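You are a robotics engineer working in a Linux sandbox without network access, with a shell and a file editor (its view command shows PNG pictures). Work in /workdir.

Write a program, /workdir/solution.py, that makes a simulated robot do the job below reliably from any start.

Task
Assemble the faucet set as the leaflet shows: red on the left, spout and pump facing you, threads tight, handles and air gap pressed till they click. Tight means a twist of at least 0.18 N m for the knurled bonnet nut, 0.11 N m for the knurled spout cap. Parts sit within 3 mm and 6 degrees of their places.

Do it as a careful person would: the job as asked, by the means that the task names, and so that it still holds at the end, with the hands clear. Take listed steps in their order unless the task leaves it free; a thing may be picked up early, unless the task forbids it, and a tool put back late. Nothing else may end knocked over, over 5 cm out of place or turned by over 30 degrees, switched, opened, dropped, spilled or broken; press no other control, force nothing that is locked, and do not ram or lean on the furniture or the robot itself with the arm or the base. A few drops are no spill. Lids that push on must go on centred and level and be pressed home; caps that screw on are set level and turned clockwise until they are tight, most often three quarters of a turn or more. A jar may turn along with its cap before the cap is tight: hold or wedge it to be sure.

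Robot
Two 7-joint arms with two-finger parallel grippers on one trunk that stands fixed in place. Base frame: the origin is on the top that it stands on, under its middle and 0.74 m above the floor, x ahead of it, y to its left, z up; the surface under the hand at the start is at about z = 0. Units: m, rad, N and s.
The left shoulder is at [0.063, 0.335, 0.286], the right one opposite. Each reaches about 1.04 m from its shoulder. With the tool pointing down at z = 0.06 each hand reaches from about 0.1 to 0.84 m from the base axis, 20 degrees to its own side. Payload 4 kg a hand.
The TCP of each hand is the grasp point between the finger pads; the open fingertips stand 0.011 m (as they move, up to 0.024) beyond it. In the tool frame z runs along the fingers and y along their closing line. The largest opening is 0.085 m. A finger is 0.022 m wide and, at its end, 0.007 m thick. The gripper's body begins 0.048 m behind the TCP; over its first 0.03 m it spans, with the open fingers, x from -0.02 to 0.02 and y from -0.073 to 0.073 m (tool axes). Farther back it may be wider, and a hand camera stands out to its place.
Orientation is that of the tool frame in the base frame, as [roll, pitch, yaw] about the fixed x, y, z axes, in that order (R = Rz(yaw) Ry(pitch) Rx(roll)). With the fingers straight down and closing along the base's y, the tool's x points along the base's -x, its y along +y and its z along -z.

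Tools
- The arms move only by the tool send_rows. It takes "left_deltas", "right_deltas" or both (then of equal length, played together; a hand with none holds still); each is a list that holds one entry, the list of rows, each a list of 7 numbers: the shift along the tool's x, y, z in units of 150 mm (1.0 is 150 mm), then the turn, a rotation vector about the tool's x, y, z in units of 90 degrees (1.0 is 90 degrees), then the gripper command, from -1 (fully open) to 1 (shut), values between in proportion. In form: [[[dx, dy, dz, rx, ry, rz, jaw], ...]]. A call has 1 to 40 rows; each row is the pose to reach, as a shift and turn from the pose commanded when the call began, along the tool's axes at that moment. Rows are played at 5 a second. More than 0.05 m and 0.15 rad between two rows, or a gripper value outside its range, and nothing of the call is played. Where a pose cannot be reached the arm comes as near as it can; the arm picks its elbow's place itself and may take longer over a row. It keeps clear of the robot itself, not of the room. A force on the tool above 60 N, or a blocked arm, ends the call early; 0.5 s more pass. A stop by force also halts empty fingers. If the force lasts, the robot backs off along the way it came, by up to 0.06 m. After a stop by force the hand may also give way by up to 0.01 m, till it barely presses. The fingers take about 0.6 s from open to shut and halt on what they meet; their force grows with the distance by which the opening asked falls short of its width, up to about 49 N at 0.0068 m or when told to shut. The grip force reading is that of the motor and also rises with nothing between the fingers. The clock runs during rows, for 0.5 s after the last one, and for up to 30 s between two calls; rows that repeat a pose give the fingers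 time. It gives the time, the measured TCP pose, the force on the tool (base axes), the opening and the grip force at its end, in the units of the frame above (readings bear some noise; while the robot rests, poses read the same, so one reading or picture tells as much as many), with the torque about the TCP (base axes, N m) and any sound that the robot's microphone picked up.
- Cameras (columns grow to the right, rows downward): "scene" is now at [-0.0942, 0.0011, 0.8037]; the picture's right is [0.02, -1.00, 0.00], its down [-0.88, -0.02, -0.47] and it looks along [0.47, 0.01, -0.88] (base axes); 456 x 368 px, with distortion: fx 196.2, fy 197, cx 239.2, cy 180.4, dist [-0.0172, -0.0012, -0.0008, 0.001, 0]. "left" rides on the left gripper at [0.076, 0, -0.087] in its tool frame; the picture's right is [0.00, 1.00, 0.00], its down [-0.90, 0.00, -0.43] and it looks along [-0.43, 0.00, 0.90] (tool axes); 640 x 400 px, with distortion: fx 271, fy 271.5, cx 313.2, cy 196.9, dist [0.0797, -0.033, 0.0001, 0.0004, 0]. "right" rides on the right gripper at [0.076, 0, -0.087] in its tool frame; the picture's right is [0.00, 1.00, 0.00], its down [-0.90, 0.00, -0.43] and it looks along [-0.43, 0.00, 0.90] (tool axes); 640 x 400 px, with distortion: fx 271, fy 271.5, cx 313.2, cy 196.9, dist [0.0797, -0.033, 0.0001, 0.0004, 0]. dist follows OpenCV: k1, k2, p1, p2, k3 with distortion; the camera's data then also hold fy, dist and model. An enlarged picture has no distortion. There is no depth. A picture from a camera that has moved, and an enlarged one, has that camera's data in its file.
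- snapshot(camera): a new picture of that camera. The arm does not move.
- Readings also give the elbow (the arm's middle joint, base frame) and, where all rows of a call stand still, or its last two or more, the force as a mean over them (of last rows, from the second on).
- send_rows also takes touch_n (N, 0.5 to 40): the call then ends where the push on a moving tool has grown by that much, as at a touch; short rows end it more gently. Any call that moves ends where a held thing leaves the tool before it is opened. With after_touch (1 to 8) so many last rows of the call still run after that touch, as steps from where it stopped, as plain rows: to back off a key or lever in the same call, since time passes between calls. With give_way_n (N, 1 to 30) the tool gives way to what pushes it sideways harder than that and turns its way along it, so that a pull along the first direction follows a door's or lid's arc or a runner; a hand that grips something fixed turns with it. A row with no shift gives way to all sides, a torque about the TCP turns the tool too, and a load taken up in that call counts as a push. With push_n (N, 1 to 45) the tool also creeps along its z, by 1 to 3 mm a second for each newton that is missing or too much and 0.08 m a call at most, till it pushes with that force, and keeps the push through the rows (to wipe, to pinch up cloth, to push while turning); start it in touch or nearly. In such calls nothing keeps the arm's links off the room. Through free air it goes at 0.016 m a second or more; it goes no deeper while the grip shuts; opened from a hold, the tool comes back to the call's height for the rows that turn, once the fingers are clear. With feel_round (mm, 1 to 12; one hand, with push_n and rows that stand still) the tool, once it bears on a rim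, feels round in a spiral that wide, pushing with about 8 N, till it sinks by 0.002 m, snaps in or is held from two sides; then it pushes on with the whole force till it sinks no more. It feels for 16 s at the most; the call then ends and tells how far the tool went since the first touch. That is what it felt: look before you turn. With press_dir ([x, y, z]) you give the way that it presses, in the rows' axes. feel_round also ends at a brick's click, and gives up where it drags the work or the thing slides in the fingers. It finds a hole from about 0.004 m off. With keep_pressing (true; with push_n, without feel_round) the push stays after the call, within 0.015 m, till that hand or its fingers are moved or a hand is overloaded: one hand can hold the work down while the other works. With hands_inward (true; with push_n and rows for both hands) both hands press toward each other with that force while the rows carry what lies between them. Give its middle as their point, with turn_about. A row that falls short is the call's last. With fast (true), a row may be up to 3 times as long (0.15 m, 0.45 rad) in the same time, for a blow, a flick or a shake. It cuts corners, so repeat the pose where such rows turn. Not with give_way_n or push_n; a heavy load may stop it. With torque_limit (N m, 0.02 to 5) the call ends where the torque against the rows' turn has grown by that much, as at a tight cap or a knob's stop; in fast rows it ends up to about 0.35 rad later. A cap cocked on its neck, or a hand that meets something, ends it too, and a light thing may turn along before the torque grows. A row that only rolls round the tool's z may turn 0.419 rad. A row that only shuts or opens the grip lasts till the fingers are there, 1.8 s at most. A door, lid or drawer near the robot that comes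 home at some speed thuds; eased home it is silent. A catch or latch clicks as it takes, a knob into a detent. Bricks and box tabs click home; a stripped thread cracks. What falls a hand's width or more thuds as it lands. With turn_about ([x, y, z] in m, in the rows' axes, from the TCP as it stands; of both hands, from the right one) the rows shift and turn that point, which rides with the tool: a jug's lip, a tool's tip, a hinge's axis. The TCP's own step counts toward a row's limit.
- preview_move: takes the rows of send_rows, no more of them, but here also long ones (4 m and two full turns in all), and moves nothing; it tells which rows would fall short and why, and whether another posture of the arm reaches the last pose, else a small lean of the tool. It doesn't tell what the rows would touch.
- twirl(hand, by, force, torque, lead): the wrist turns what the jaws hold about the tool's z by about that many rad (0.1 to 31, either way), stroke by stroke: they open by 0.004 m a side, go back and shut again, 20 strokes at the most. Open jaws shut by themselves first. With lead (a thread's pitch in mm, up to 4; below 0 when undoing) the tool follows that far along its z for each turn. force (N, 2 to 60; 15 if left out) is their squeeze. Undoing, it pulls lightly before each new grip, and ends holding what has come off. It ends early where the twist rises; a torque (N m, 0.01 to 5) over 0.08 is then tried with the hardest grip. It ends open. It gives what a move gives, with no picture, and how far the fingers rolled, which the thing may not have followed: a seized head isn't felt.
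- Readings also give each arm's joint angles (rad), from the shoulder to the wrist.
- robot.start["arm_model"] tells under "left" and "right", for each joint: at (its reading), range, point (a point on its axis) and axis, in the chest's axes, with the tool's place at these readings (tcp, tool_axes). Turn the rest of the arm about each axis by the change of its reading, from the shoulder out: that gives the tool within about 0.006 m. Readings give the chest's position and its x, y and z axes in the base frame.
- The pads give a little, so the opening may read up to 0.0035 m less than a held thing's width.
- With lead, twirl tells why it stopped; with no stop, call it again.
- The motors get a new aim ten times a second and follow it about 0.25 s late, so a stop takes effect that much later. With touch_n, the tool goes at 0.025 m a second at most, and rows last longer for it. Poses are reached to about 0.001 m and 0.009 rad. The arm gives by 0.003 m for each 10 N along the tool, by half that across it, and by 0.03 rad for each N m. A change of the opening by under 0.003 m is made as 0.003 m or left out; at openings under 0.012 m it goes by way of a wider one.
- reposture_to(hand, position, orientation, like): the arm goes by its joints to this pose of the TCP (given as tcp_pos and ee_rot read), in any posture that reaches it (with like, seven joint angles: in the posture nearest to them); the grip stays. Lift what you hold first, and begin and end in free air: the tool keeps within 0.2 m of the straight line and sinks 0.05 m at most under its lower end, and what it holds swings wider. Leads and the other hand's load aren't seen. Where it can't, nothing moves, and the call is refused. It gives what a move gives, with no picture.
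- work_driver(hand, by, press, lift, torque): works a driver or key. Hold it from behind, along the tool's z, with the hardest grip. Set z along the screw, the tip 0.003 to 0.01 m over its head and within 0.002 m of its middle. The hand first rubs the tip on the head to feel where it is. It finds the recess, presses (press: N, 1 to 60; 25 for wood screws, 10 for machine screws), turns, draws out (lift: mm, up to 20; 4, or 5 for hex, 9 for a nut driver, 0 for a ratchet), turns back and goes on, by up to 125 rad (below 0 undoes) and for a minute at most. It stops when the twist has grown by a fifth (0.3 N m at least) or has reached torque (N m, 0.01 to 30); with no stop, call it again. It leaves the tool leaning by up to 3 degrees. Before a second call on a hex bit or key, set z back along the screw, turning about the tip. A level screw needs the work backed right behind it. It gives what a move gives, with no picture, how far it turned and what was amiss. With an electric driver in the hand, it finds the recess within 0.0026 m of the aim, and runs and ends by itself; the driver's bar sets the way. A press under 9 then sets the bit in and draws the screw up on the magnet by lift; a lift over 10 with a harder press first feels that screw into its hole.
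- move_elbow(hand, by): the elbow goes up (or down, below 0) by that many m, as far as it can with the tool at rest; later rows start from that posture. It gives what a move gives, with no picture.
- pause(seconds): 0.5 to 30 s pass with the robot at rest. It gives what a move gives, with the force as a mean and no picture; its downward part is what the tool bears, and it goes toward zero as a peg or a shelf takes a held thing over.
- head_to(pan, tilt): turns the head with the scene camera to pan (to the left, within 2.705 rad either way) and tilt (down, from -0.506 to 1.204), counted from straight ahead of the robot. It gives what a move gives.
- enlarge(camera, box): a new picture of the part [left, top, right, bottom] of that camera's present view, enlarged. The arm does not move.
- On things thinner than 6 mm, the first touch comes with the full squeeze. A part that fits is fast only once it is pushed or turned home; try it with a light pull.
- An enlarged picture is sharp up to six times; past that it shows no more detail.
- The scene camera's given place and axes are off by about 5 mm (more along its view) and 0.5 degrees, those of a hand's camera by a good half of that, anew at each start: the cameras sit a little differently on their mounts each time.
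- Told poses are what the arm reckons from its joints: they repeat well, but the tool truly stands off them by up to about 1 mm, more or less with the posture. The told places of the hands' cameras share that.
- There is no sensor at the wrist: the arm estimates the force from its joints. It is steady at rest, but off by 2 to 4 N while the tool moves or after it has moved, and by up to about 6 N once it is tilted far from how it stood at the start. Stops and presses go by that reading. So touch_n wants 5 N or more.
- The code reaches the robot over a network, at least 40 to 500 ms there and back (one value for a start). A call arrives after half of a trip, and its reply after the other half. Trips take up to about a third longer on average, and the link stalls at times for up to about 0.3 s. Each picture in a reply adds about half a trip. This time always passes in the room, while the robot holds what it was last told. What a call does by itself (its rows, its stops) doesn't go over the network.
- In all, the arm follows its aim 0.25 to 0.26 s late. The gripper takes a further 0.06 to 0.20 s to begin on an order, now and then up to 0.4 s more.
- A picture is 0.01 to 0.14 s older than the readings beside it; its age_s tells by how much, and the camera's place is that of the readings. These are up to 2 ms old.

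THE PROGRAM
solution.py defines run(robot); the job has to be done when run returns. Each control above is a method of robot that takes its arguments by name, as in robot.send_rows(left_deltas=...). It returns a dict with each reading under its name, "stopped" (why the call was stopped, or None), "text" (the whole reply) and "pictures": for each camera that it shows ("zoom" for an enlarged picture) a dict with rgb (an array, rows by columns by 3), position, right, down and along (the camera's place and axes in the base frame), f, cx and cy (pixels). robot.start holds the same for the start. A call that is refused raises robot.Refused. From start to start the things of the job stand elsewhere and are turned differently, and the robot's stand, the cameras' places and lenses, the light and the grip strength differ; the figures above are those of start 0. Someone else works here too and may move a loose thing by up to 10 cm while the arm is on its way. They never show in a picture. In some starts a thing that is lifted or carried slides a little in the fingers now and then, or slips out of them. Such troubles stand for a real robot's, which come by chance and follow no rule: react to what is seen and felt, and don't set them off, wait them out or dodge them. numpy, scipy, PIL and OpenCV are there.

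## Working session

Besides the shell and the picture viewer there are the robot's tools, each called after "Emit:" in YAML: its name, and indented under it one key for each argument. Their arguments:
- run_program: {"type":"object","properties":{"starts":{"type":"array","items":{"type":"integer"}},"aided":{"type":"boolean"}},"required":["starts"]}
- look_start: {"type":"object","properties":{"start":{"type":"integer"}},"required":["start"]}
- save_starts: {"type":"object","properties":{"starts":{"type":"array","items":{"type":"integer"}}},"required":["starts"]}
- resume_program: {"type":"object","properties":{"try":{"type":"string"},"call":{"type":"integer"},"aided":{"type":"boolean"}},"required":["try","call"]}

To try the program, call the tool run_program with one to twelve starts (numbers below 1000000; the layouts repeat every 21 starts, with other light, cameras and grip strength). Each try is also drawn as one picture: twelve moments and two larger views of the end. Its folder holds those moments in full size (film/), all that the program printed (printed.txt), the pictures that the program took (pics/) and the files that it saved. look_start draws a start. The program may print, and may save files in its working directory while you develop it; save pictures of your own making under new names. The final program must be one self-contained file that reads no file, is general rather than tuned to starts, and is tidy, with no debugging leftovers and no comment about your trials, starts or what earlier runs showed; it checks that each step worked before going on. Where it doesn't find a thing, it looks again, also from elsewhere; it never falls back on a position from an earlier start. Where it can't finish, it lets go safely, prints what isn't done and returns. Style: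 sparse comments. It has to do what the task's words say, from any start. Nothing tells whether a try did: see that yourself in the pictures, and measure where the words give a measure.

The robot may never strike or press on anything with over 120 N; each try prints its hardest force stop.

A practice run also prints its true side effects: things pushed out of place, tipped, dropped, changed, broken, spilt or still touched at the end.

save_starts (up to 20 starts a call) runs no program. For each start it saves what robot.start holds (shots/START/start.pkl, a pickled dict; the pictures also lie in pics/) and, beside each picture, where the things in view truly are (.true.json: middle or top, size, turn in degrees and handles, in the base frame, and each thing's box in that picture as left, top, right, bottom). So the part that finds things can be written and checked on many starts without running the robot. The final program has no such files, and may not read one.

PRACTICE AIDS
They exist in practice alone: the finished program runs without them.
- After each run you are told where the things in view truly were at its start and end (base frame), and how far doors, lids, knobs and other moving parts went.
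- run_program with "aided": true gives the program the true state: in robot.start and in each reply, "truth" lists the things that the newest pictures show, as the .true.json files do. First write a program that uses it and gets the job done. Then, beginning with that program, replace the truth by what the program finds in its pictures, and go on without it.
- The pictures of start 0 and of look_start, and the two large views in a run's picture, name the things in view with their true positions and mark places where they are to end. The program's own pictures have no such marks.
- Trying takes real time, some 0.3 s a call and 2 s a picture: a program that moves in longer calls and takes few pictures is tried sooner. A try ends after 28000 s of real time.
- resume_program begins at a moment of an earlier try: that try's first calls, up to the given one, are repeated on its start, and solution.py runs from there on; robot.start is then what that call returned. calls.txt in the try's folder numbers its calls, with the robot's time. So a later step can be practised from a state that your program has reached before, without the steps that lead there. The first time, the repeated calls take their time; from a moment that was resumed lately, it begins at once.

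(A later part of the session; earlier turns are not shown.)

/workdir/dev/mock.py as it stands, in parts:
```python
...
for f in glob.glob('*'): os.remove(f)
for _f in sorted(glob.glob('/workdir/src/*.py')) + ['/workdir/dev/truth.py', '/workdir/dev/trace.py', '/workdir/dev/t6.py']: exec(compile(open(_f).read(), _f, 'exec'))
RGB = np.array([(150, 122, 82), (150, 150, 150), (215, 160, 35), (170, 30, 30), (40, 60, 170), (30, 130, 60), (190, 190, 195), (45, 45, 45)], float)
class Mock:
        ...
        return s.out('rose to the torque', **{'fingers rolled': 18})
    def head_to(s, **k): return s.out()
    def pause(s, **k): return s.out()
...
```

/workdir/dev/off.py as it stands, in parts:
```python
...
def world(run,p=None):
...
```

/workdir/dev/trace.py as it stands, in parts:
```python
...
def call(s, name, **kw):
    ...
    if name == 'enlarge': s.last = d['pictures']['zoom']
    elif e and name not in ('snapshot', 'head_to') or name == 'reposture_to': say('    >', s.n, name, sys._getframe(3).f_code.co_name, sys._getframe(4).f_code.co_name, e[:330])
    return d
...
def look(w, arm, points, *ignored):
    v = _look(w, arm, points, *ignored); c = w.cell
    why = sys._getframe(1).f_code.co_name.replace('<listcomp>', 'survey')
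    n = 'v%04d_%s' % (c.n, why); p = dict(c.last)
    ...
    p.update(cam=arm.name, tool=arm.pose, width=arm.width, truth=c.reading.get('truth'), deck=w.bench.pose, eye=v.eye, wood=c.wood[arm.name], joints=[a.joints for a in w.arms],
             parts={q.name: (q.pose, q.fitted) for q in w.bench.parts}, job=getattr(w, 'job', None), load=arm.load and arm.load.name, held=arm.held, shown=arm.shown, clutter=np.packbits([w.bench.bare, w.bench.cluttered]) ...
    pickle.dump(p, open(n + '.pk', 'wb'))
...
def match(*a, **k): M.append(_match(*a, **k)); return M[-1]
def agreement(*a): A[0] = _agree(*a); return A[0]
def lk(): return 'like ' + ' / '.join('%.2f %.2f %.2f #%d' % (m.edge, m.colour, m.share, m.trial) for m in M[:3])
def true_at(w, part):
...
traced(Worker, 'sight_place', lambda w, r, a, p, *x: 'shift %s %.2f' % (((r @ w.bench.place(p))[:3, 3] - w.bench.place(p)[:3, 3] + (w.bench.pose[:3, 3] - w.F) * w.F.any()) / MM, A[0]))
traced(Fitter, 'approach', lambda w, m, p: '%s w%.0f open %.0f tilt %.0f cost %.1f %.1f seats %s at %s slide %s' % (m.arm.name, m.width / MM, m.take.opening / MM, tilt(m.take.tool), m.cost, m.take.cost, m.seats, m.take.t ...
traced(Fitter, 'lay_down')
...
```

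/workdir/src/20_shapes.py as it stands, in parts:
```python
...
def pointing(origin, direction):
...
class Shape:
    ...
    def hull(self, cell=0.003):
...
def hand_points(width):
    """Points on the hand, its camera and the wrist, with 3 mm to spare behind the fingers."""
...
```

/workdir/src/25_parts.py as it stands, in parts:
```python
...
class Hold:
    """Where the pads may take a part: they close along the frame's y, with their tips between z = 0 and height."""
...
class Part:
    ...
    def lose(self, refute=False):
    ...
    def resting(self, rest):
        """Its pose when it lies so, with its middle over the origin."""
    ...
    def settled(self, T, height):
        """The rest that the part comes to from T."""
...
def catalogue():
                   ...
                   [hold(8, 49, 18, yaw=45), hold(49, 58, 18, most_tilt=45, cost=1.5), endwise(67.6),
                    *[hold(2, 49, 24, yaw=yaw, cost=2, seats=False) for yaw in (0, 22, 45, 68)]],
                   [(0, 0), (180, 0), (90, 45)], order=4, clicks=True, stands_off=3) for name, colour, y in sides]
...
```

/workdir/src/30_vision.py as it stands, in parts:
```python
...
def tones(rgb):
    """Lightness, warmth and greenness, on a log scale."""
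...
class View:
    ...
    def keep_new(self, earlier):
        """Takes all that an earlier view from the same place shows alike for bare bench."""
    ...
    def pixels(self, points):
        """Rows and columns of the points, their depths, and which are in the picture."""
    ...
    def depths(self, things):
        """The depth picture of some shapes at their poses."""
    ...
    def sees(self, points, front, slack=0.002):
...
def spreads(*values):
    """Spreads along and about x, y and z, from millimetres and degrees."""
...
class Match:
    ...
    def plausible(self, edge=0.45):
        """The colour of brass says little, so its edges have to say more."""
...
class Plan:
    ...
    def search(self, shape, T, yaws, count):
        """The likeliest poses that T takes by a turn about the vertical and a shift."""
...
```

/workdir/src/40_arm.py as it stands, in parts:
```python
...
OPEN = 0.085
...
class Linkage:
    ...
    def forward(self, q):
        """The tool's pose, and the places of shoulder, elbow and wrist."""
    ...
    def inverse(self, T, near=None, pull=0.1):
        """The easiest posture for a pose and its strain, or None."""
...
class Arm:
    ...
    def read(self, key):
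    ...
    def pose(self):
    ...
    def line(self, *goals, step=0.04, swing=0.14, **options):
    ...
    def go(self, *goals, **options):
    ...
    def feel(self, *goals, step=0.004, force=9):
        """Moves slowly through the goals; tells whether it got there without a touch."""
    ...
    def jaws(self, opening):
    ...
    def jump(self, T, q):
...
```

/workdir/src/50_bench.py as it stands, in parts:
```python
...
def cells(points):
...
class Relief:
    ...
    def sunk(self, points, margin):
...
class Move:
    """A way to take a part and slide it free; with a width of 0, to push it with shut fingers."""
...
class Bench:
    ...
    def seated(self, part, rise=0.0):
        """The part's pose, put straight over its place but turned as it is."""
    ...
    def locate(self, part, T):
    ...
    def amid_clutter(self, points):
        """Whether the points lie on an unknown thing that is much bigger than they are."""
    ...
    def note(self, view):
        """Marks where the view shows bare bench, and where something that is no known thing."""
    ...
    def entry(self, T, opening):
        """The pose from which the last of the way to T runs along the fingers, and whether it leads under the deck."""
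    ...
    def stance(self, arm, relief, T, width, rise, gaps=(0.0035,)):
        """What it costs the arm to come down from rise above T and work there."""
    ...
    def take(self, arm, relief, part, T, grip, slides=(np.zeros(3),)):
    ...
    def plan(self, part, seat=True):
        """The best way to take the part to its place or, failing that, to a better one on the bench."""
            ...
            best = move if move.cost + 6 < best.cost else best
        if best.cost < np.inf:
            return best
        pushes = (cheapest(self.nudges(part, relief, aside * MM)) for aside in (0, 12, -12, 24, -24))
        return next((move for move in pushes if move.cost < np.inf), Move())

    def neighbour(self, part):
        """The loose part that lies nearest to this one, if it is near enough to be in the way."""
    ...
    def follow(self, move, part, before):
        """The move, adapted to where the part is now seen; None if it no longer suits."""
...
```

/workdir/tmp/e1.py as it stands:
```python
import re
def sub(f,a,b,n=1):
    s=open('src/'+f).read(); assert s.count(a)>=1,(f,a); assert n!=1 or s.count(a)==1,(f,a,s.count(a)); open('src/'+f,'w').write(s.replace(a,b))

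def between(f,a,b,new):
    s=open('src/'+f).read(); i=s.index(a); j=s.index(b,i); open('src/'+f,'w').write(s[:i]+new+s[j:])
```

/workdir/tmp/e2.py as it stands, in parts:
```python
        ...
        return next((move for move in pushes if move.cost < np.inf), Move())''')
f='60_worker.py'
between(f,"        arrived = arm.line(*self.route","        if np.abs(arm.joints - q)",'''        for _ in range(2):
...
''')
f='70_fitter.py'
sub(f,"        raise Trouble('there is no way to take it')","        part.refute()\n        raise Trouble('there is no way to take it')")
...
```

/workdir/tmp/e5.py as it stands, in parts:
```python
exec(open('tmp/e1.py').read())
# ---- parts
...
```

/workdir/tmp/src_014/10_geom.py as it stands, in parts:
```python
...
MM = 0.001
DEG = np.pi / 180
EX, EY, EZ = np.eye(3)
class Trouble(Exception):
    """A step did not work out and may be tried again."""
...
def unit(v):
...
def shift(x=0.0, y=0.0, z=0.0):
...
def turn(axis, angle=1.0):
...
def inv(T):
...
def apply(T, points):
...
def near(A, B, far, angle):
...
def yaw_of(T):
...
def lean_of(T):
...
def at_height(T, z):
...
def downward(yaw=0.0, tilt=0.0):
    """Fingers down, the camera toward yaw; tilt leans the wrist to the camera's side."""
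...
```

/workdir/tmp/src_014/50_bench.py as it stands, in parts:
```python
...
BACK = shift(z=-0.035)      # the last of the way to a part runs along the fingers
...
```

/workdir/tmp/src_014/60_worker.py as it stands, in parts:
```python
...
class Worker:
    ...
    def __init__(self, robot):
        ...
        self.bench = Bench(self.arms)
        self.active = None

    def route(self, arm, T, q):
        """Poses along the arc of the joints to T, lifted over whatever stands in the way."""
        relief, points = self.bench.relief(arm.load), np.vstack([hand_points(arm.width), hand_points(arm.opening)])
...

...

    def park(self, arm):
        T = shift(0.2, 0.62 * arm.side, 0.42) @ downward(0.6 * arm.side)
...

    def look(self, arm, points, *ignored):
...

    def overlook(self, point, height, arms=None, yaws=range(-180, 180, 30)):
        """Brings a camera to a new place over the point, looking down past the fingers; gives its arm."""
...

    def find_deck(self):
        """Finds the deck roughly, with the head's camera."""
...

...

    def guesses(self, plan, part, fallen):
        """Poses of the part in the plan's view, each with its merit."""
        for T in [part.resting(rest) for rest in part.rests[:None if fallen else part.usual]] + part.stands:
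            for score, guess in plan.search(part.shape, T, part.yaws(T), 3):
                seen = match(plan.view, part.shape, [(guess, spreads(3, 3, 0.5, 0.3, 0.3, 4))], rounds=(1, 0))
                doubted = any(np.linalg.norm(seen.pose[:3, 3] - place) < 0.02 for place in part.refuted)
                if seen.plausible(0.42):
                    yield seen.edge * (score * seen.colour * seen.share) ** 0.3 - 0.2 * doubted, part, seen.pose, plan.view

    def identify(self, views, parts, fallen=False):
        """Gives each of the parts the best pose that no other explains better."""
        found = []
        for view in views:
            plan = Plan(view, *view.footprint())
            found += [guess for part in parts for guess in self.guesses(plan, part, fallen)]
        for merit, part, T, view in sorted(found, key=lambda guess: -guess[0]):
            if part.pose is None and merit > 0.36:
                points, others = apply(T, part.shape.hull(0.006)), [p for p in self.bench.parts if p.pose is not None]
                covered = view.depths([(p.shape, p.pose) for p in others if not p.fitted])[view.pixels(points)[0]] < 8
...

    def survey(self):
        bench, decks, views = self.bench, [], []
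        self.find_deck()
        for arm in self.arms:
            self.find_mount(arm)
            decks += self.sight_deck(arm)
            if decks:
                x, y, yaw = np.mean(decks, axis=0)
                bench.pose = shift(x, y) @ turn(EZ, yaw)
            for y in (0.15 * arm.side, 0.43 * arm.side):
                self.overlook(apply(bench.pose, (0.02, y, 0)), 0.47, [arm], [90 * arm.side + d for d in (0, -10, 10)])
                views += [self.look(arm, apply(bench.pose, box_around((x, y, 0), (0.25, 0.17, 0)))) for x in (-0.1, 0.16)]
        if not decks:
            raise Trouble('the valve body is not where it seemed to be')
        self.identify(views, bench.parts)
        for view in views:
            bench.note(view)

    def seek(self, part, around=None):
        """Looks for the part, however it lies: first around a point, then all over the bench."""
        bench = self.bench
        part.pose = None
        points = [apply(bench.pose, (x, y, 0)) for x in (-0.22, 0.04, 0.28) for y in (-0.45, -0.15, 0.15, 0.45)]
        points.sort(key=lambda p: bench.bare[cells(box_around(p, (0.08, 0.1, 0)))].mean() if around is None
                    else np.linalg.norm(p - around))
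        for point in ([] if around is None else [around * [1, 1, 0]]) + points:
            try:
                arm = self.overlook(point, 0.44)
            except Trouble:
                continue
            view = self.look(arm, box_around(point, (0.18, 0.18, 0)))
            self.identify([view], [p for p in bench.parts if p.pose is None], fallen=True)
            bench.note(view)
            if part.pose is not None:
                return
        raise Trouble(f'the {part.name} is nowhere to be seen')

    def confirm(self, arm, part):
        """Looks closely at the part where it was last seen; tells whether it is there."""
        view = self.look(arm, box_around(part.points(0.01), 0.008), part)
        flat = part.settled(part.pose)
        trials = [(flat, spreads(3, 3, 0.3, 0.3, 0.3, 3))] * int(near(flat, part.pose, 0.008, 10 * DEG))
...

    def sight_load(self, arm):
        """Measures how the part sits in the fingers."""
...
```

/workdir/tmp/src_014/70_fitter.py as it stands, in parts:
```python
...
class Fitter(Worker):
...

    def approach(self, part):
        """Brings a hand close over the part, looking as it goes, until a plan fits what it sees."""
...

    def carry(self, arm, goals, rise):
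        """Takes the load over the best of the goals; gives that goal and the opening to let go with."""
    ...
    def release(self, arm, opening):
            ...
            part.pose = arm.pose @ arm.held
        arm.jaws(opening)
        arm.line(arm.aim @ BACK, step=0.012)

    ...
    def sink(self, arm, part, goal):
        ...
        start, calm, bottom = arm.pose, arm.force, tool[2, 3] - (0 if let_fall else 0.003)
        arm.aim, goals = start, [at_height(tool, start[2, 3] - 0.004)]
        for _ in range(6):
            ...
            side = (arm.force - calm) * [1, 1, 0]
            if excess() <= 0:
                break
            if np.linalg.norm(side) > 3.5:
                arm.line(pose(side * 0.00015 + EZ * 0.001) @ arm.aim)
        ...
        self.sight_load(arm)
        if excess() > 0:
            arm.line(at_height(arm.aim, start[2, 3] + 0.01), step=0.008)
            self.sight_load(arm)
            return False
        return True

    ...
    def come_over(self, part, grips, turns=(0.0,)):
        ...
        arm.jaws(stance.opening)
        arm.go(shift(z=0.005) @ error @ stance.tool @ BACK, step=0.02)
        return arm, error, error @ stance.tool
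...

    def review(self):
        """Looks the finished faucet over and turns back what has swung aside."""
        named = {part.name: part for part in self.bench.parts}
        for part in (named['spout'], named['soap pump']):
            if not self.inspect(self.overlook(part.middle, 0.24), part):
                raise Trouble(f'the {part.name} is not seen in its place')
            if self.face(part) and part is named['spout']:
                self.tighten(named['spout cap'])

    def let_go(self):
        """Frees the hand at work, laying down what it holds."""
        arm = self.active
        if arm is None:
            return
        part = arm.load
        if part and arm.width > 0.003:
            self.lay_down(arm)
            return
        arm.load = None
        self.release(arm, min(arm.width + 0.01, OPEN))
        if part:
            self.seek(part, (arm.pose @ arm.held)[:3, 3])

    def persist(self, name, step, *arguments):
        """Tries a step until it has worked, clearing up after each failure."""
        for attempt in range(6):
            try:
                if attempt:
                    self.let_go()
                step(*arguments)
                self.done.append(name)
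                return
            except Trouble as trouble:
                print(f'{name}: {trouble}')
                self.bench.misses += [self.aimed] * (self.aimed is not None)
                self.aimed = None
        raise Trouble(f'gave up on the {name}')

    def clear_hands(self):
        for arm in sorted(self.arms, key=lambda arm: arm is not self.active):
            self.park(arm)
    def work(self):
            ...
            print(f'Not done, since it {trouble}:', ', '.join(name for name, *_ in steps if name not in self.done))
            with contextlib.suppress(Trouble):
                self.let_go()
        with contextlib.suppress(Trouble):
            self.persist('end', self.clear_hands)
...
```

```bash
cd /workdir; cat > tmp/e6.py <<'EOF'
exec(open('tmp/e1.py').read())
f='60_worker.py'
sub(f,"        self.active = None\n\n    def route","        self.active = None\n        self.posts = []     # the survey's stations: arm, tool pose, posture, and views with the points that they show\n\n    def route")
between(f,"    def route","    def park",'''    def routes(self, arm, T, q):
        """Ways to T along arcs of the joints, lifted over whatever stands between; the lowest first."""
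        relief, points = self.bench.relief(arm.load), np.vstack([hand_points(arm.width), hand_points(arm.opening)])
        if arm.load:
            points = np.vstack([points, apply(arm.held, arm.load.shape.hull())])
        half, options = (arm.joints + q) / 2, []
        middle = arm.links.forward(half)[0]
        vias = [arm.links.inverse(pose((0.42, y, 0.33), R), half, 1.0)[0] for y in (middle[1, 3] / 2, 0.25 * arm.side)
                for R in (middle[:3, :3], downward(yaw_of(middle))[:3, :3])]
        for postures in [(arm.joints, q)] + [(arm.joints, via, q) for via in vias if via is not None]:
            arc = [arm.links.forward(a + (b - a) * t)[0] for a, b in zip(postures, postures[1:])
                   for t in np.linspace(0, 1, int(np.abs(b - a).max() / 0.08) + 2)]
            arc = [arm.aim] + arc[1:-1] + [T]
            lifts = ndimage.maximum_filter1d([max(relief.sunk(apply(P, points), 0.024) + 0.02, 0) for P in arc], 3)
            options.append((max(*lifts, 0.15), [shift(z=lift) @ P for lift, P in zip(lifts, arc)] + [T]))
        return [route for _, route in sorted(options, key=lambda option: option[0])]

    def travel(self, arm, T, q, opening=OPEN):
        def move(*poses, step=0.045):
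            arrived = arm.line(*poses, step=step)
            if self.cell.reading['stopped']:
                raise Trouble('the arm met something on its way')
            return arrived

        if self.active not in (None, arm):
            self.park(self.active)
        self.active = arm
        move(self.routes(arm, T, q)[0][0], step=0.03)
        if not arm.load:
            arm.opening = opening
        for _ in range(4):
            route = next(filter(arm.reaches, self.routes(arm, T, q)), None)
            if route and move(*route):
                break
            way = (0.42, 0.2 * arm.side, 0.42) - arm.aim[:3, 3]
            move(pose(way * (0.15, 0.15, 0.5)) @ arm.aim, pose(way * (0.45, 0.45, 0.8)) @ arm.aim)
        else:
            if not (arm.jump(at_height(T, max(T[2, 3], 0.4)), q) and move(T)):
                raise Trouble('the arm did not get there')
        if np.abs(arm.joints - q).max() > 0.8:
            arm.jump(T, q)

''')
between(f,"    def overlook","    def find_deck",'''    def overlook(self, point, height, arms=None, yaws=range(-180, 180, 30), slant=pose()):
        """Brings a camera to a new place over the point, looking down past the fingers; gives its arm."""
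        relief, options = self.bench.relief(), []
        for arm, yaw, lean, more in itertools.product(arms or self.arms, yaws, (0, 10, 20, 30), (0, 0.08)):
            inward = unit((arm.links.shoulder - point) * [1, 1, 0])
            T = (pose(point) @ slant @ turn(np.cross(EZ, inward), lean * DEG) @ shift(z=height + more)
                 @ downward(yaw * DEG, -13 * DEG) @ pose(-arm.camera[:3, 3]))
            q, strain = arm.links.inverse(T, arm.joints)
            if q is not None and relief.sunk(apply(T, hand_points(OPEN)), 0.024) < -0.02:
                cost = strain + lean / 10 + 60 * more + 0.1 * np.abs(q - arm.joints).sum() + (arm is not self.active)
                options.append((cost + 9 * near(T, arm.pose, 0.06, 1.0), arm, T, q))
        if not options:
            raise Trouble('no camera gets there')
        _, arm, T, q = min(options, key=lambda option: option[0])
        self.travel(arm, T, q)
        return arm

''')
between(f,"    def guesses","    def identify",'''    def guesses(self, plan, part, fallen):
        """Poses of the part in the plan's view, each with its merit."""
        bench, view = self.bench, plan.view
        levels = LEVELS if fallen and view.pixels(apply(bench.pose, bench.deck.hull(0.02)))[2].any() else LEVELS[:1]
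        lies = [(level, shift(z=level) @ part.resting(rest)) for rest in part.rests[:None if fallen else part.usual]
                for level in levels]
        for level, T in lies + [(0, T) for T in part.stands]:
            for score, guess in plan.search(part.shape, T, part.yaws(T), 3):
                points = apply(guess, part.shape.hull())
                if level not in bench.levels(points.mean(0)):
                    continue
                seen = match(view, part.shape, [(guess, spreads(3, 3, 0.5, 0.3, 0.3, 4))], rounds=(1, 0))
                if seen.plausible(0.42) and seen.share > 0.15:
                    doubted = bench.amid_clutter(points) or any(np.linalg.norm(seen.pose[:3, 3] - place) < 0.02
                                                                for place in part.refuted)
                    yield seen.edge * (score * seen.colour * seen.share) ** 0.3 - 0.2 * doubted, part, seen.pose, view

''')
between(f,"    def survey","    def sight_load",'''    def survey(self):
        bench, decks, self.posts = self.bench, [], []
        self.find_deck()
        for arm in self.arms:
            self.find_mount(arm)
            decks += self.sight_deck(arm)
            if decks:
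                x, y, yaw = np.mean(decks, axis=0)
                bench.pose = shift(x, y) @ turn(EZ, yaw)
            for y in (0.15 * arm.side, 0.43 * arm.side):
                self.overlook(apply(bench.pose, (0.02, y, 0)), 0.47, [arm], [90 * arm.side + d for d in (0, -10, 10)])
                boxes = [apply(bench.pose, box_around((x, y, 0), (0.25, 0.17, 0))) for x in (-0.1, 0.16)]
                self.posts.append((arm, arm.aim, arm.joints, [(self.look(arm, box), box) for box in boxes]))
        if not decks:
            raise Trouble('the valve body is not where it seemed to be')
        views = [view for *_, sights in self.posts for view, _ in sights]
        self.identify(views, bench.parts)
        for view in views:
            bench.note(view)
            parts = view.depths([(p.shape, p.pose) for p in bench.parts if p.pose is not None])
            view.tones[cv2.erode(parts, np.ones((7, 7), np.uint8)) < 8] = 9
            view.colours = None

    def revisits(self, around):
        """Views from the survey's stations, the nearest first, that show only what has changed since."""
        for arm, T, q, sights in sorted(self.posts, key=lambda post: abs(post[3][0][1][:, 1].mean() - around[1])):
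            self.travel(arm, T, q)
            views = [self.look(arm, box) for _, box in sights]
            for view, (earlier, _) in zip(views, sights):
                view.keep_new(earlier)
            yield views

    def scans(self, around):
        """Views from all over the bench and in under the deck, the likeliest first."""
        bench = self.bench
        looks = [((x, y, 0), 0.44, 0, 0.18) for x in (-0.22, 0.04, 0.28) for y in (-0.45, -0.15, 0.15, 0.45)]
        looks += [((0.04 * side, y, 0), 0.34, 42 * side, 0.12) for side in (-1, 1) for y in (-0.11, 0.11)]
        looks = [(apply(bench.pose, point), *rest) for point, *rest in looks]
        looks.sort(key=lambda look: bench.bare[cells(box_around(look[0], (0.08, 0.1, 0)))].mean() + abs(look[2])
                   if around is None else np.linalg.norm(look[0] - around))
        for point, height, slant, half in looks:
            with contextlib.suppress(Trouble):
                arm = self.overlook(point, height, slant=turn(bench.pose[:3, 1], slant * DEG))
                view = self.look(arm, box_around(point, (half, half, 0)))
                yield [view]
                bench.note(view)

    def seek(self, part):
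        """Looks for the part, however it lies."""
        part.lose()
        for views in itertools.chain([] if part.last is None else self.revisits(part.last), self.scans(part.last)):
            self.identify(views, [p for p in self.bench.parts if p.pose is None and (p is part or p.last is None)], True)
            if part.pose is not None:
                return
        raise Trouble(f'the {part.name} is nowhere to be seen')

    def tumbles(self, view, part):
        """Fits of the part in each way that it can lie, where the view shows its middle."""
        eye, middle, level = view.eye[:3, 3], part.middle, self.bench.level(part)
        for rest in part.rests:
            T = shift(z=level) @ part.resting(rest)
            over = eye + (middle - eye) * (eye - apply(T, part.shape.hull().mean(0)))[2] / (eye - middle)[2]
            yaws = part.yaws(T)
            for yaw in yaws[::len(yaws) // 14 + 1]:
                yield match(view, part.shape, [(shift(*over[:2]) @ turn(EZ, yaw) @ T, spreads(4, 4, 0.3, 0.3, 0.3, 10))])

    def confirm(self, arm, part):
        """Looks closely at the part where it was last seen; tells whether it is there."""
        bench, close = self.bench, spreads(3, 3, 0.3, 0.3, 0.3, 3)
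        view = self.look(arm, box_around(part.points(0.01), 0.02 if part.handled else 0.008), part)
        flat = part.settled(part.pose, bench.level(part))
        trials = [(flat, close)] * int(near(flat, part.pose, 0.008, 10 * DEG))
        trials += [(part.pose, close), (part.pose, spreads(4, 4, 2, 5, 5, 5))]
        seen = match(view, part.shape, trials + [(part.pose, spreads(8, 8, 5, 12, 12, 12))] * part.handled)
        if part.handled:
            other = match(view, part.shape, [(max(self.tumbles(view, part), key=lambda seen: seen.weight).pose, close)])
            seen = other if other.weight > seen.weight + 0.2 and other.plausible() else seen
        for twin in [p for p in bench.parts if p.plain and part.plain and p is not part and not p.fitted]:
            other = match(view, twin.shape, [(at_height(seen.pose, 0), spreads(5, 5, 0.5, 0.3, 0.3, 3))])
            if other.plausible(max(seen.edge + 0.1, 0.6)):
                bench.locate(twin, other.pose)
                return False
        if seen.plausible(0.55):
            bench.locate(part, seen.pose)
        return seen.plausible(0.55)

    def spot(self, arm, part):
        """Looks at the part and its surroundings, and for it if it has gone; tells whether it is in view."""
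        if not self.confirm(arm, part):
            part.lose(refute=True)
            self.seek(part)
            return False
        self.bench.note(self.look(arm, box_around(part.points(0.02), (0.11, 0.11, 0)), part))
        return True

''')
f='70_fitter.py'
between(f,"    def approach","    def carry",'''    def approach(self, part, seat):
        """Brings a hand close over the part, looking as it goes, until a plan fits what it sees."""
        bench, stuck = self.bench, 0
        for _ in range(8):
            if part.pose is None:
                self.seek(part)
            move = bench.plan(part, seat)
            if move.cost == np.inf:
                stuck += self.spot(self.overlook(part.middle * [1, 1, 0], 0.3), part)
                if stuck > 1 and seat and (other := bench.neighbour(part)):
                    self.move_aside(other)
                continue
            arm, before, self.aimed = move.arm, part.pose, (move.arm, move.take.tool)
            self.travel(arm, move.take.hover, move.take.posture)
            if not self.spot(arm, part):
                bench.misses.append(self.aimed)
            elif move := bench.follow(move, part, before):
                before, rise = part.pose, np.clip(part.points()[:, 2].max() - move.take.tool[2, 3], 0, 0.04) + 0.02
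                arm.jaws(move.take.opening)
                arm.go(shift(z=rise) @ move.take.entry, step=0.025)
                if not self.confirm(arm, part):
                    bench.misses.append(self.aimed)
                elif move := bench.follow(move, part, before):
                    return move
        part.lose(refute=True)
        raise Trouble('there is no way to take it')

    def reach_in(self, arm, tool):
        arm.aim = arm.pose
        if not arm.feel(self.bench.entry(tool, arm.opening)[0], tool):
            raise Trouble('the fingers met something on the way down')

    def draw_back(self, arm):
        arm.line(self.bench.entry(arm.aim, arm.opening)[0], step=0.012)

    def fetch(self, part, seat=True):
        """Takes the part up or, where it has no room for that, pushes it to where it has more."""
        move = self.approach(part, seat)
        arm, part.handled = move.arm, True
        arm.jaws(move.take.opening)
        self.reach_in(arm, move.take.tool)
        if not move.width:
            start = arm.pose
            arm.feel(pose(move.slide) @ arm.aim, step=0.003, force=12)
            part.pose = pose((arm.pose - start)[:3, 3] - unit(move.slide) * 0.006) @ part.pose
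            arm.line(pose(-unit(move.slide) * 0.004) @ arm.aim, step=0.004)
            self.draw_back(arm)
            return move
        if abs(arm.jaws(0) - move.width) > 0.0045:
            raise Trouble('the fingers did not get it')
        across = (inv(arm.pose) @ move.take.tool)[1, 3]
        arm.load, arm.held, arm.shown = part, shift(y=-across) @ inv(arm.pose) @ part.pose, None
        arm.go(shift(z=0.004) @ arm.aim, step=0.004)
        if move.slide.any() and not arm.feel(pose(move.slide) @ arm.aim, force=12):
            self.release(arm, move.take.opening)
            raise Trouble('it is caught under the deck')
        arm.go(shift(z=0.035) @ arm.aim, step=0.012)
        self.sight_load(arm)
        return move

    def move_aside(self, part):
        move = self.fetch(part, seat=False)
        if move.width:
            self.lay_down(move.arm)

''')
sub(f,"        arm.jaws(opening)\n        arm.line(arm.aim @ BACK, step=0.012)","        arm.jaws(opening)\n        self.draw_back(arm)")
sub(f,"part.settled(part.pose)","part.settled(part.pose, 0)")
sub(f,'''        arm.aim, goals = start, [''','''        arm.aim, planned, goals = start, arm.held, [''')
sub(f,'''            if excess() <= 0:
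                break
            if np.linalg''','''            if excess() > 0:
                self.sight_load(arm)
            if excess() <= 0 or not near(planned, arm.held, np.inf, 4 * DEG):
                break
            if np.linalg''')
sub(f,"arm.go(shift(z=0.005) @ error @ stance.tool @ BACK, step=0.02)","arm.go(shift(z=0.005) @ error @ stance.entry, step=0.02)")
between(f,"    def review","    def clear_hands",'''    def review(self):
        """Looks the finished faucet over and turns back what has swung aside."""
        named = {part.name: part for part in self.bench.parts}
        for part in (named['spout'], named['soap pump']):
            if not self.inspect(self.overlook(part.middle, 0.24), part):
                raise Trouble(f'the {part.name} is not seen in its place')
            if self.face(part) and part is named['spout']:
                self.tighten(named['spout cap'])

    def let_go(self):
        """Frees the hand at work, laying down what it holds or looking where that has fallen."""
        arm = self.active
        if arm is None or self.bench.pose is None:
            return
        part = arm.load
        if part and arm.width > 0.003:
            self.lay_down(arm)
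            return
        self.release(arm, min(arm.width + 0.01, OPEN))
        if part and np.hypot(*(part.pose - self.bench.place(part))[:2, 3]) < 0.05:
            part.pose = guess = self.bench.seated(part, part.stands_off * MM)
            part.fitted = self.inspect(self.overlook(part.middle, 0.24), part, part.stands_off)
            if part.pose is not guess:
                return
        if part:
            part.lose()

    def persist(self, name, step, *arguments):
        """Tries a step until it has worked, clearing up after each failure."""
        for attempt in range(9):
            try:
                if attempt:
                    self.let_go()
                step(*arguments)
                self.done.append(name)
                return
            except Exception as trouble:
                print(f'{name}: {trouble}')
                self.bench.misses += [self.aimed] * (self.aimed is not None)
                self.aimed = None
        raise Trouble(f'gave up on the {name}')

    def give_up(self):
        """Lays down what a hand still holds or, failing that, lowers it until it touches and lets go."""
        with contextlib.suppress(Exception):
            self.let_go()
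        for arm in [arm for arm in self.arms if arm.load]:
            with contextlib.suppress(Trouble):
                arm.feel(at_height(arm.aim, 0))
            self.release(arm, min(arm.width + 0.01, OPEN))

''')
sub(f,"            with contextlib.suppress(Trouble):\n                self.let_go()\n        with","            self.give_up()\n        with")
EOF
python3 tmp/e6.py; grep -n "BACK\|refute\b\|sunk(" src/*.py
python3 - <<'EOF'
s=open('/workdir/dev/mock.py').read()
s=s.replace("    def head_to(s, **k)","    def preview_move(s, **k): return dict(text='every row is in reach', stopped=None)\n    def head_to(s, **k)")
open('/workdir/dev/mock.py','w').write(s)
s=open('/workdir/dev/trace.py').read()
s=s.replace("elif e and name not in ('snapshot', 'head_to')","elif e and e != 'every row is in reach' and name not in ('snapshot', 'head_to')")
s=s.replace("if why in ('spot', 'seek')","if why in ('spot', 'scans', 'confirm')")
s=s.replace("sys._getframe(1).f_code.co_name.replace('<listcomp>', 'survey')","sys._getframe(1 + (sys._getframe(1).f_code.co_name == '<listcomp>')).f_code.co_name")
s=s.replace("lambda w, m, p: '%s w","lambda w, m, p, seat: ('' if seat else 'ASIDE ' + p.name) + '%s w")
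s=s.replace("for m in M[:3])","for m in M[:1] + M[1:][-2:])")
s=s.replace("def agreement(*a): A[0]","def agreement(*a): A[0]")
open('/workdir/dev/trace.py','w').write(s)
EOF
python3 --version; (OMP_NUM_THREADS=1 timeout 570 python3 dev/mock.py 1 'hot bonnet' 'air gap cover' > tmp/o1 2>&1 &  OMP_NUM_THREADS=1 timeout 570 python3 tmp/p1.py 0 1 2 3 4 5 6 7 8 9 10 11 12 13 14 15 16 17 18 19 20 > tmp/o2 2>&1; wait); cat tmp/o1 tmp/o2
```

```text
src/25_parts.py:55:    def lose(self, refute=False):
src/25_parts.py:57:            self.refuted += [self.pose[:3, 3]] * refute
src/50_bench.py:39:    def sunk(self, points, margin):
src/50_bench.py:197:        if relief.sunk(forearm, 0.024) > 0:
src/50_bench.py:223:                if not inward and relief.sunk(path, 0.002) < 0:
src/50_bench.py:240:            yaws = itertools.takewhile(lambda yaw: relief.sunk(apply(place @ turn(EZ, yaw), jutting), 0.008) < 0,
src/60_worker.py:26:            lifts = ndimage.maximum_filter1d([max(relief.sunk(apply(P, points), 0.024) + 0.02, 0) for P in arc], 3)
src/60_worker.py:80:            if q is not None and relief.sunk(apply(T, hand_points(OPEN)), 0.024) < -0.02:
src/60_worker.py:256:            part.lose(refute=True)
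src/70_fitter.py:36:        part.lose(refute=True)
Python 3.13.15
deck plate: the deck plate is nowhere to be seen
hot bonnet nut: it slipped out of the fingers
air gap cover: it slipped out of the fingers
last look: the spout is not seen in its place
last look: the spout is not seen in its place
last look: the spout is not seen in its place
last look: the spout is not seen in its place
last look: the spout is not seen in its place
last look: the spout is not seen in its place
last look: the spout is not seen in its place
last look: the spout is not seen in its place
last look: the spout is not seen in its place
Not done, since it gave up on the last look: last look
real 177 sim 800 []
true off []
0 12s hot handle l30 w58 c8.4 S slide[0. 0.] 1s | soap pump l8 w7 c3.7 lay slide[0. 0.] 2s
1 10s 
2 12s soap pump r30 w0 c2.8 lay slide[37. 37.] 1s | soap pump l30 w26 c3.7 S slide[0. 0.] 0s
3 9s pump collar ?
4 11s 
5 8s cold cartridge ? | soap pump l15 w26 c5.9 S slide[0. 0.] 0s
6 11s deck plate r0 w0 c-9.0 lay slide[75.  0.] 2s | deck plate r0 w56 c0.9 S slide[0. 0.] 0s | soap pump l30 w26 c10.6 S slide[0. 0.] 0s
7 10s deck plate l0 w56 c9.8 lay slide[0. 0.] 1s
8 9s 
9 10s 
10 10s deck plate l0 w56 c0.9 S slide[-35.   0.] 0s
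11 10s 
12 10s 
13 10s 
14 15s air gap cap l45 w35 c20.5 S slide[0. 0.] 6s
15 9s 
16 11s spout cap r45 w0 c-1.4 lay slide[ 34. -83.] 1s | spout cap r0 w36 c0.3 S slide[0. 0.] 1s
17 9s deck plate l0 w56 c1.8 S slide[-30.   0.] 0s
18 9s soap pump l0 w26 c6.9 S slide[0. 0.] 0s
19 9s cold bonnet nut ?
20 10s 
```

```bash
cd /workdir; cat > tmp/e7.py <<'EOF'
exec(open('tmp/e1.py').read())
sub('50_bench.py','''        if best.cost < np.inf:
            return best
''','''        if best.cost < np.inf and best.take.cost < 15:
            return best
''')
sub('50_bench.py',"if move.cost < np.inf), Move())","if move.cost < np.inf), best)")
EOF
python3 tmp/e7.py; grep -n "deck plate" tmp/mock/log.txt | cut -c1-200 | head
cat > tmp/p5.py <<'EOF'
exec(open('dev/off.py').read())
for a in sys.argv[1:]:
    s,n=a.split(':'); run=sorted(glob.glob('runs/*_start'+s))[-1].split('/')[1] if '_' not in s else s
    f=[f for f in sorted(glob.glob(f'runs/{run}/v*_spot.pk')) if int(f.split('/v')[1][:4])<=int(n)][-1]
    p=pickle.load(open(f,'rb')); w=world(run,p); part=named(w,p['job']); b=w.bench
    if part.pose is None: print(a,'no pose'); continue
    b.locate(part,part.pose); t=time.time(); m=b.plan(part)
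    print(a,part.name,'at',apply(inv(b.pose),part.middle)/MM,'lean %.0f'%(lean_of(part.pose)/DEG),'NONE' if m.cost==np.inf else '%s w%.0f tilt %.0f cost %.1f take %.1f seats %s slide %s'%(m.arm.name,m.width/MM,180-lean_of(m.take.tool)/DEG,m.cost,m.take.cost,m.seats,m.slide/MM),'%.0fs'%(time.time()-t),getattr(b.neighbour(part),'name',None),flush=True)
EOF
OMP_NUM_THREADS=1 python3 tmp/p5.py 42:260 47:760 52:530 55:184 61:980 48:478 48:188 55:504 43:206
```

```text
12:59 t48 survey hot cartridge  | cold cartridge  | deck plate MISSING | hot bonnet nut  | cold bonnet nut  | spout  | spout cap MISSING | hot handle  | cold handle  | air gap cap  | pump collar  | ai
44:===== deck plate real 34
49:!!!!! 209 deck plate the deck plate is nowhere to be seen
50:===== deck plate real 59
51:245 t198 seek deck plate [157.7 153.8   0.4] 
42:260 hot bonnet nut at [171.03 105.35  20.3 ] lean 90 NONE 3s soap pump
47:760 cold handle at [ 128.18 -107.57   24.97] lean 90 right w49 tilt 15 cost 26.1 take 17.1 seats False slide [0. 0. 0.] 4s None
52:530 hot handle at [76.3  67.45 24.99] lean 90 NONE 7s None
55:184 cold cartridge at [68.56 91.82 13.15] lean 82 NONE 6s air gap cap
61:980 pump collar at [124.52  75.84  17.54] lean 69 right w36 tilt 21 cost 5.4 take 2.6 seats False slide [0. 0. 0.] 8s None
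48:478 spout cap at [127.41  16.72  18.33] lean 90 NONE 1s deck plate
48:188 deck plate at [89.32 45.13 14.15] lean 0 NONE 1s hot handle
55:504 deck plate at [-81.59  58.58  14.08] lean 0 right w0 tilt 0 cost 0.9 take 6.0 seats False slide [-75.   0.   0.] 1s None
43:206 cold cartridge at [-25.75 510.73  13.1 ] lean 82 left w9 tilt 22 cost 3.9 take 0.2 seats True slide [0. 0. 0.] 0s None
```

```bash
cd /workdir; cat tmp/v11.py; OMP_NUM_THREADS=1 python3 tmp/v11.py 42 260 52 530 55 184 48 478
```

```text
exec(open('tmp/v9.py').read().split("if __name__")[0])
ims=[]
for run,n in zip(sys.argv[1::2],sys.argv[2::2]):
    run='014_start'+run if len(run)<4 else run
    f=[f for f in sorted(glob.glob(f'runs/{run}/v*_spot.pk')) if int(f.split('/v')[1][:4])<=int(n)][-1]
    p=pic(f); w=world(run,p); part=named(w,p['job'])
    print(run,f,part.pose is not None and apply(inv(w.bench.pose),part.middle)/MM)
    a=cv2.resize(hm(w,part.middle,100),(280,280),interpolation=0); b=cv2.resize(p['rgb'][:,:,::-1],(448,280),interpolation=cv2.INTER_AREA)
    ims.append(label(np.hstack([a,b]),run[-7:]+' '+n))
sheet(ims,2)
014_start42 runs/014_start42/v0257_spot.pk [171.03 105.35  20.3 ]
014_start52 runs/014_start52/v0527_spot.pk [76.3  67.45 24.99]
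014_start55 runs/014_start55/v0181_spot.pk [68.56 91.82 13.15]
014_start48 runs/014_start48/v0475_spot.pk [127.41  16.72  18.33]
```

View /workdir/tmp/a.png

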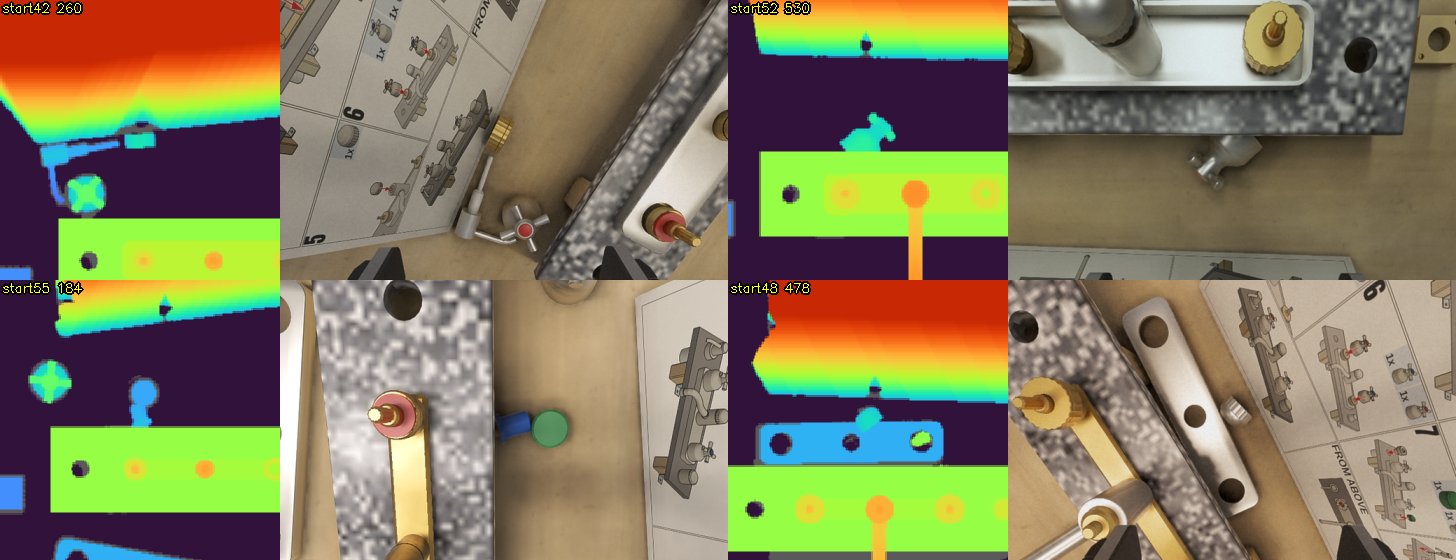

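```bash
cd /workdir; cat > tmp/e8.py <<'EOF'
exec(open('tmp/e1.py').read())
sub('25_parts.py','''for yaw in (0, 22, 45, 68)]],''','''for yaw in (0, 22, 45, 68)],
                    *[Hold(pointing((17, 0, 58.5), EX) @ turn(EZ, yaw * DEG), 10.5, 12, 60, 4, False)
                      for yaw in (0, 45, 90, 135)]],''')
EOF
python3 tmp/e8.py; OMP_NUM_THREADS=1 python3 tmp/p5.py 47:760 52:530; ./build.sh dev/truth.py dev/trace.py dev/t6.py; rm -rf tmp/src_016; cp -r src tmp/src_016
```

```text
47:760 cold handle at [ 128.18 -107.57   24.97] lean 90 right w10 tilt 31 cost 7.6 take 0.4 seats False slide [0. 0. 0.] 4s None
52:530 hot handle at [76.3  67.45 24.99] lean 90 left w10 tilt 36 cost 9.1 take 0.6 seats False slide [35.  0.  0.] 3s None
```

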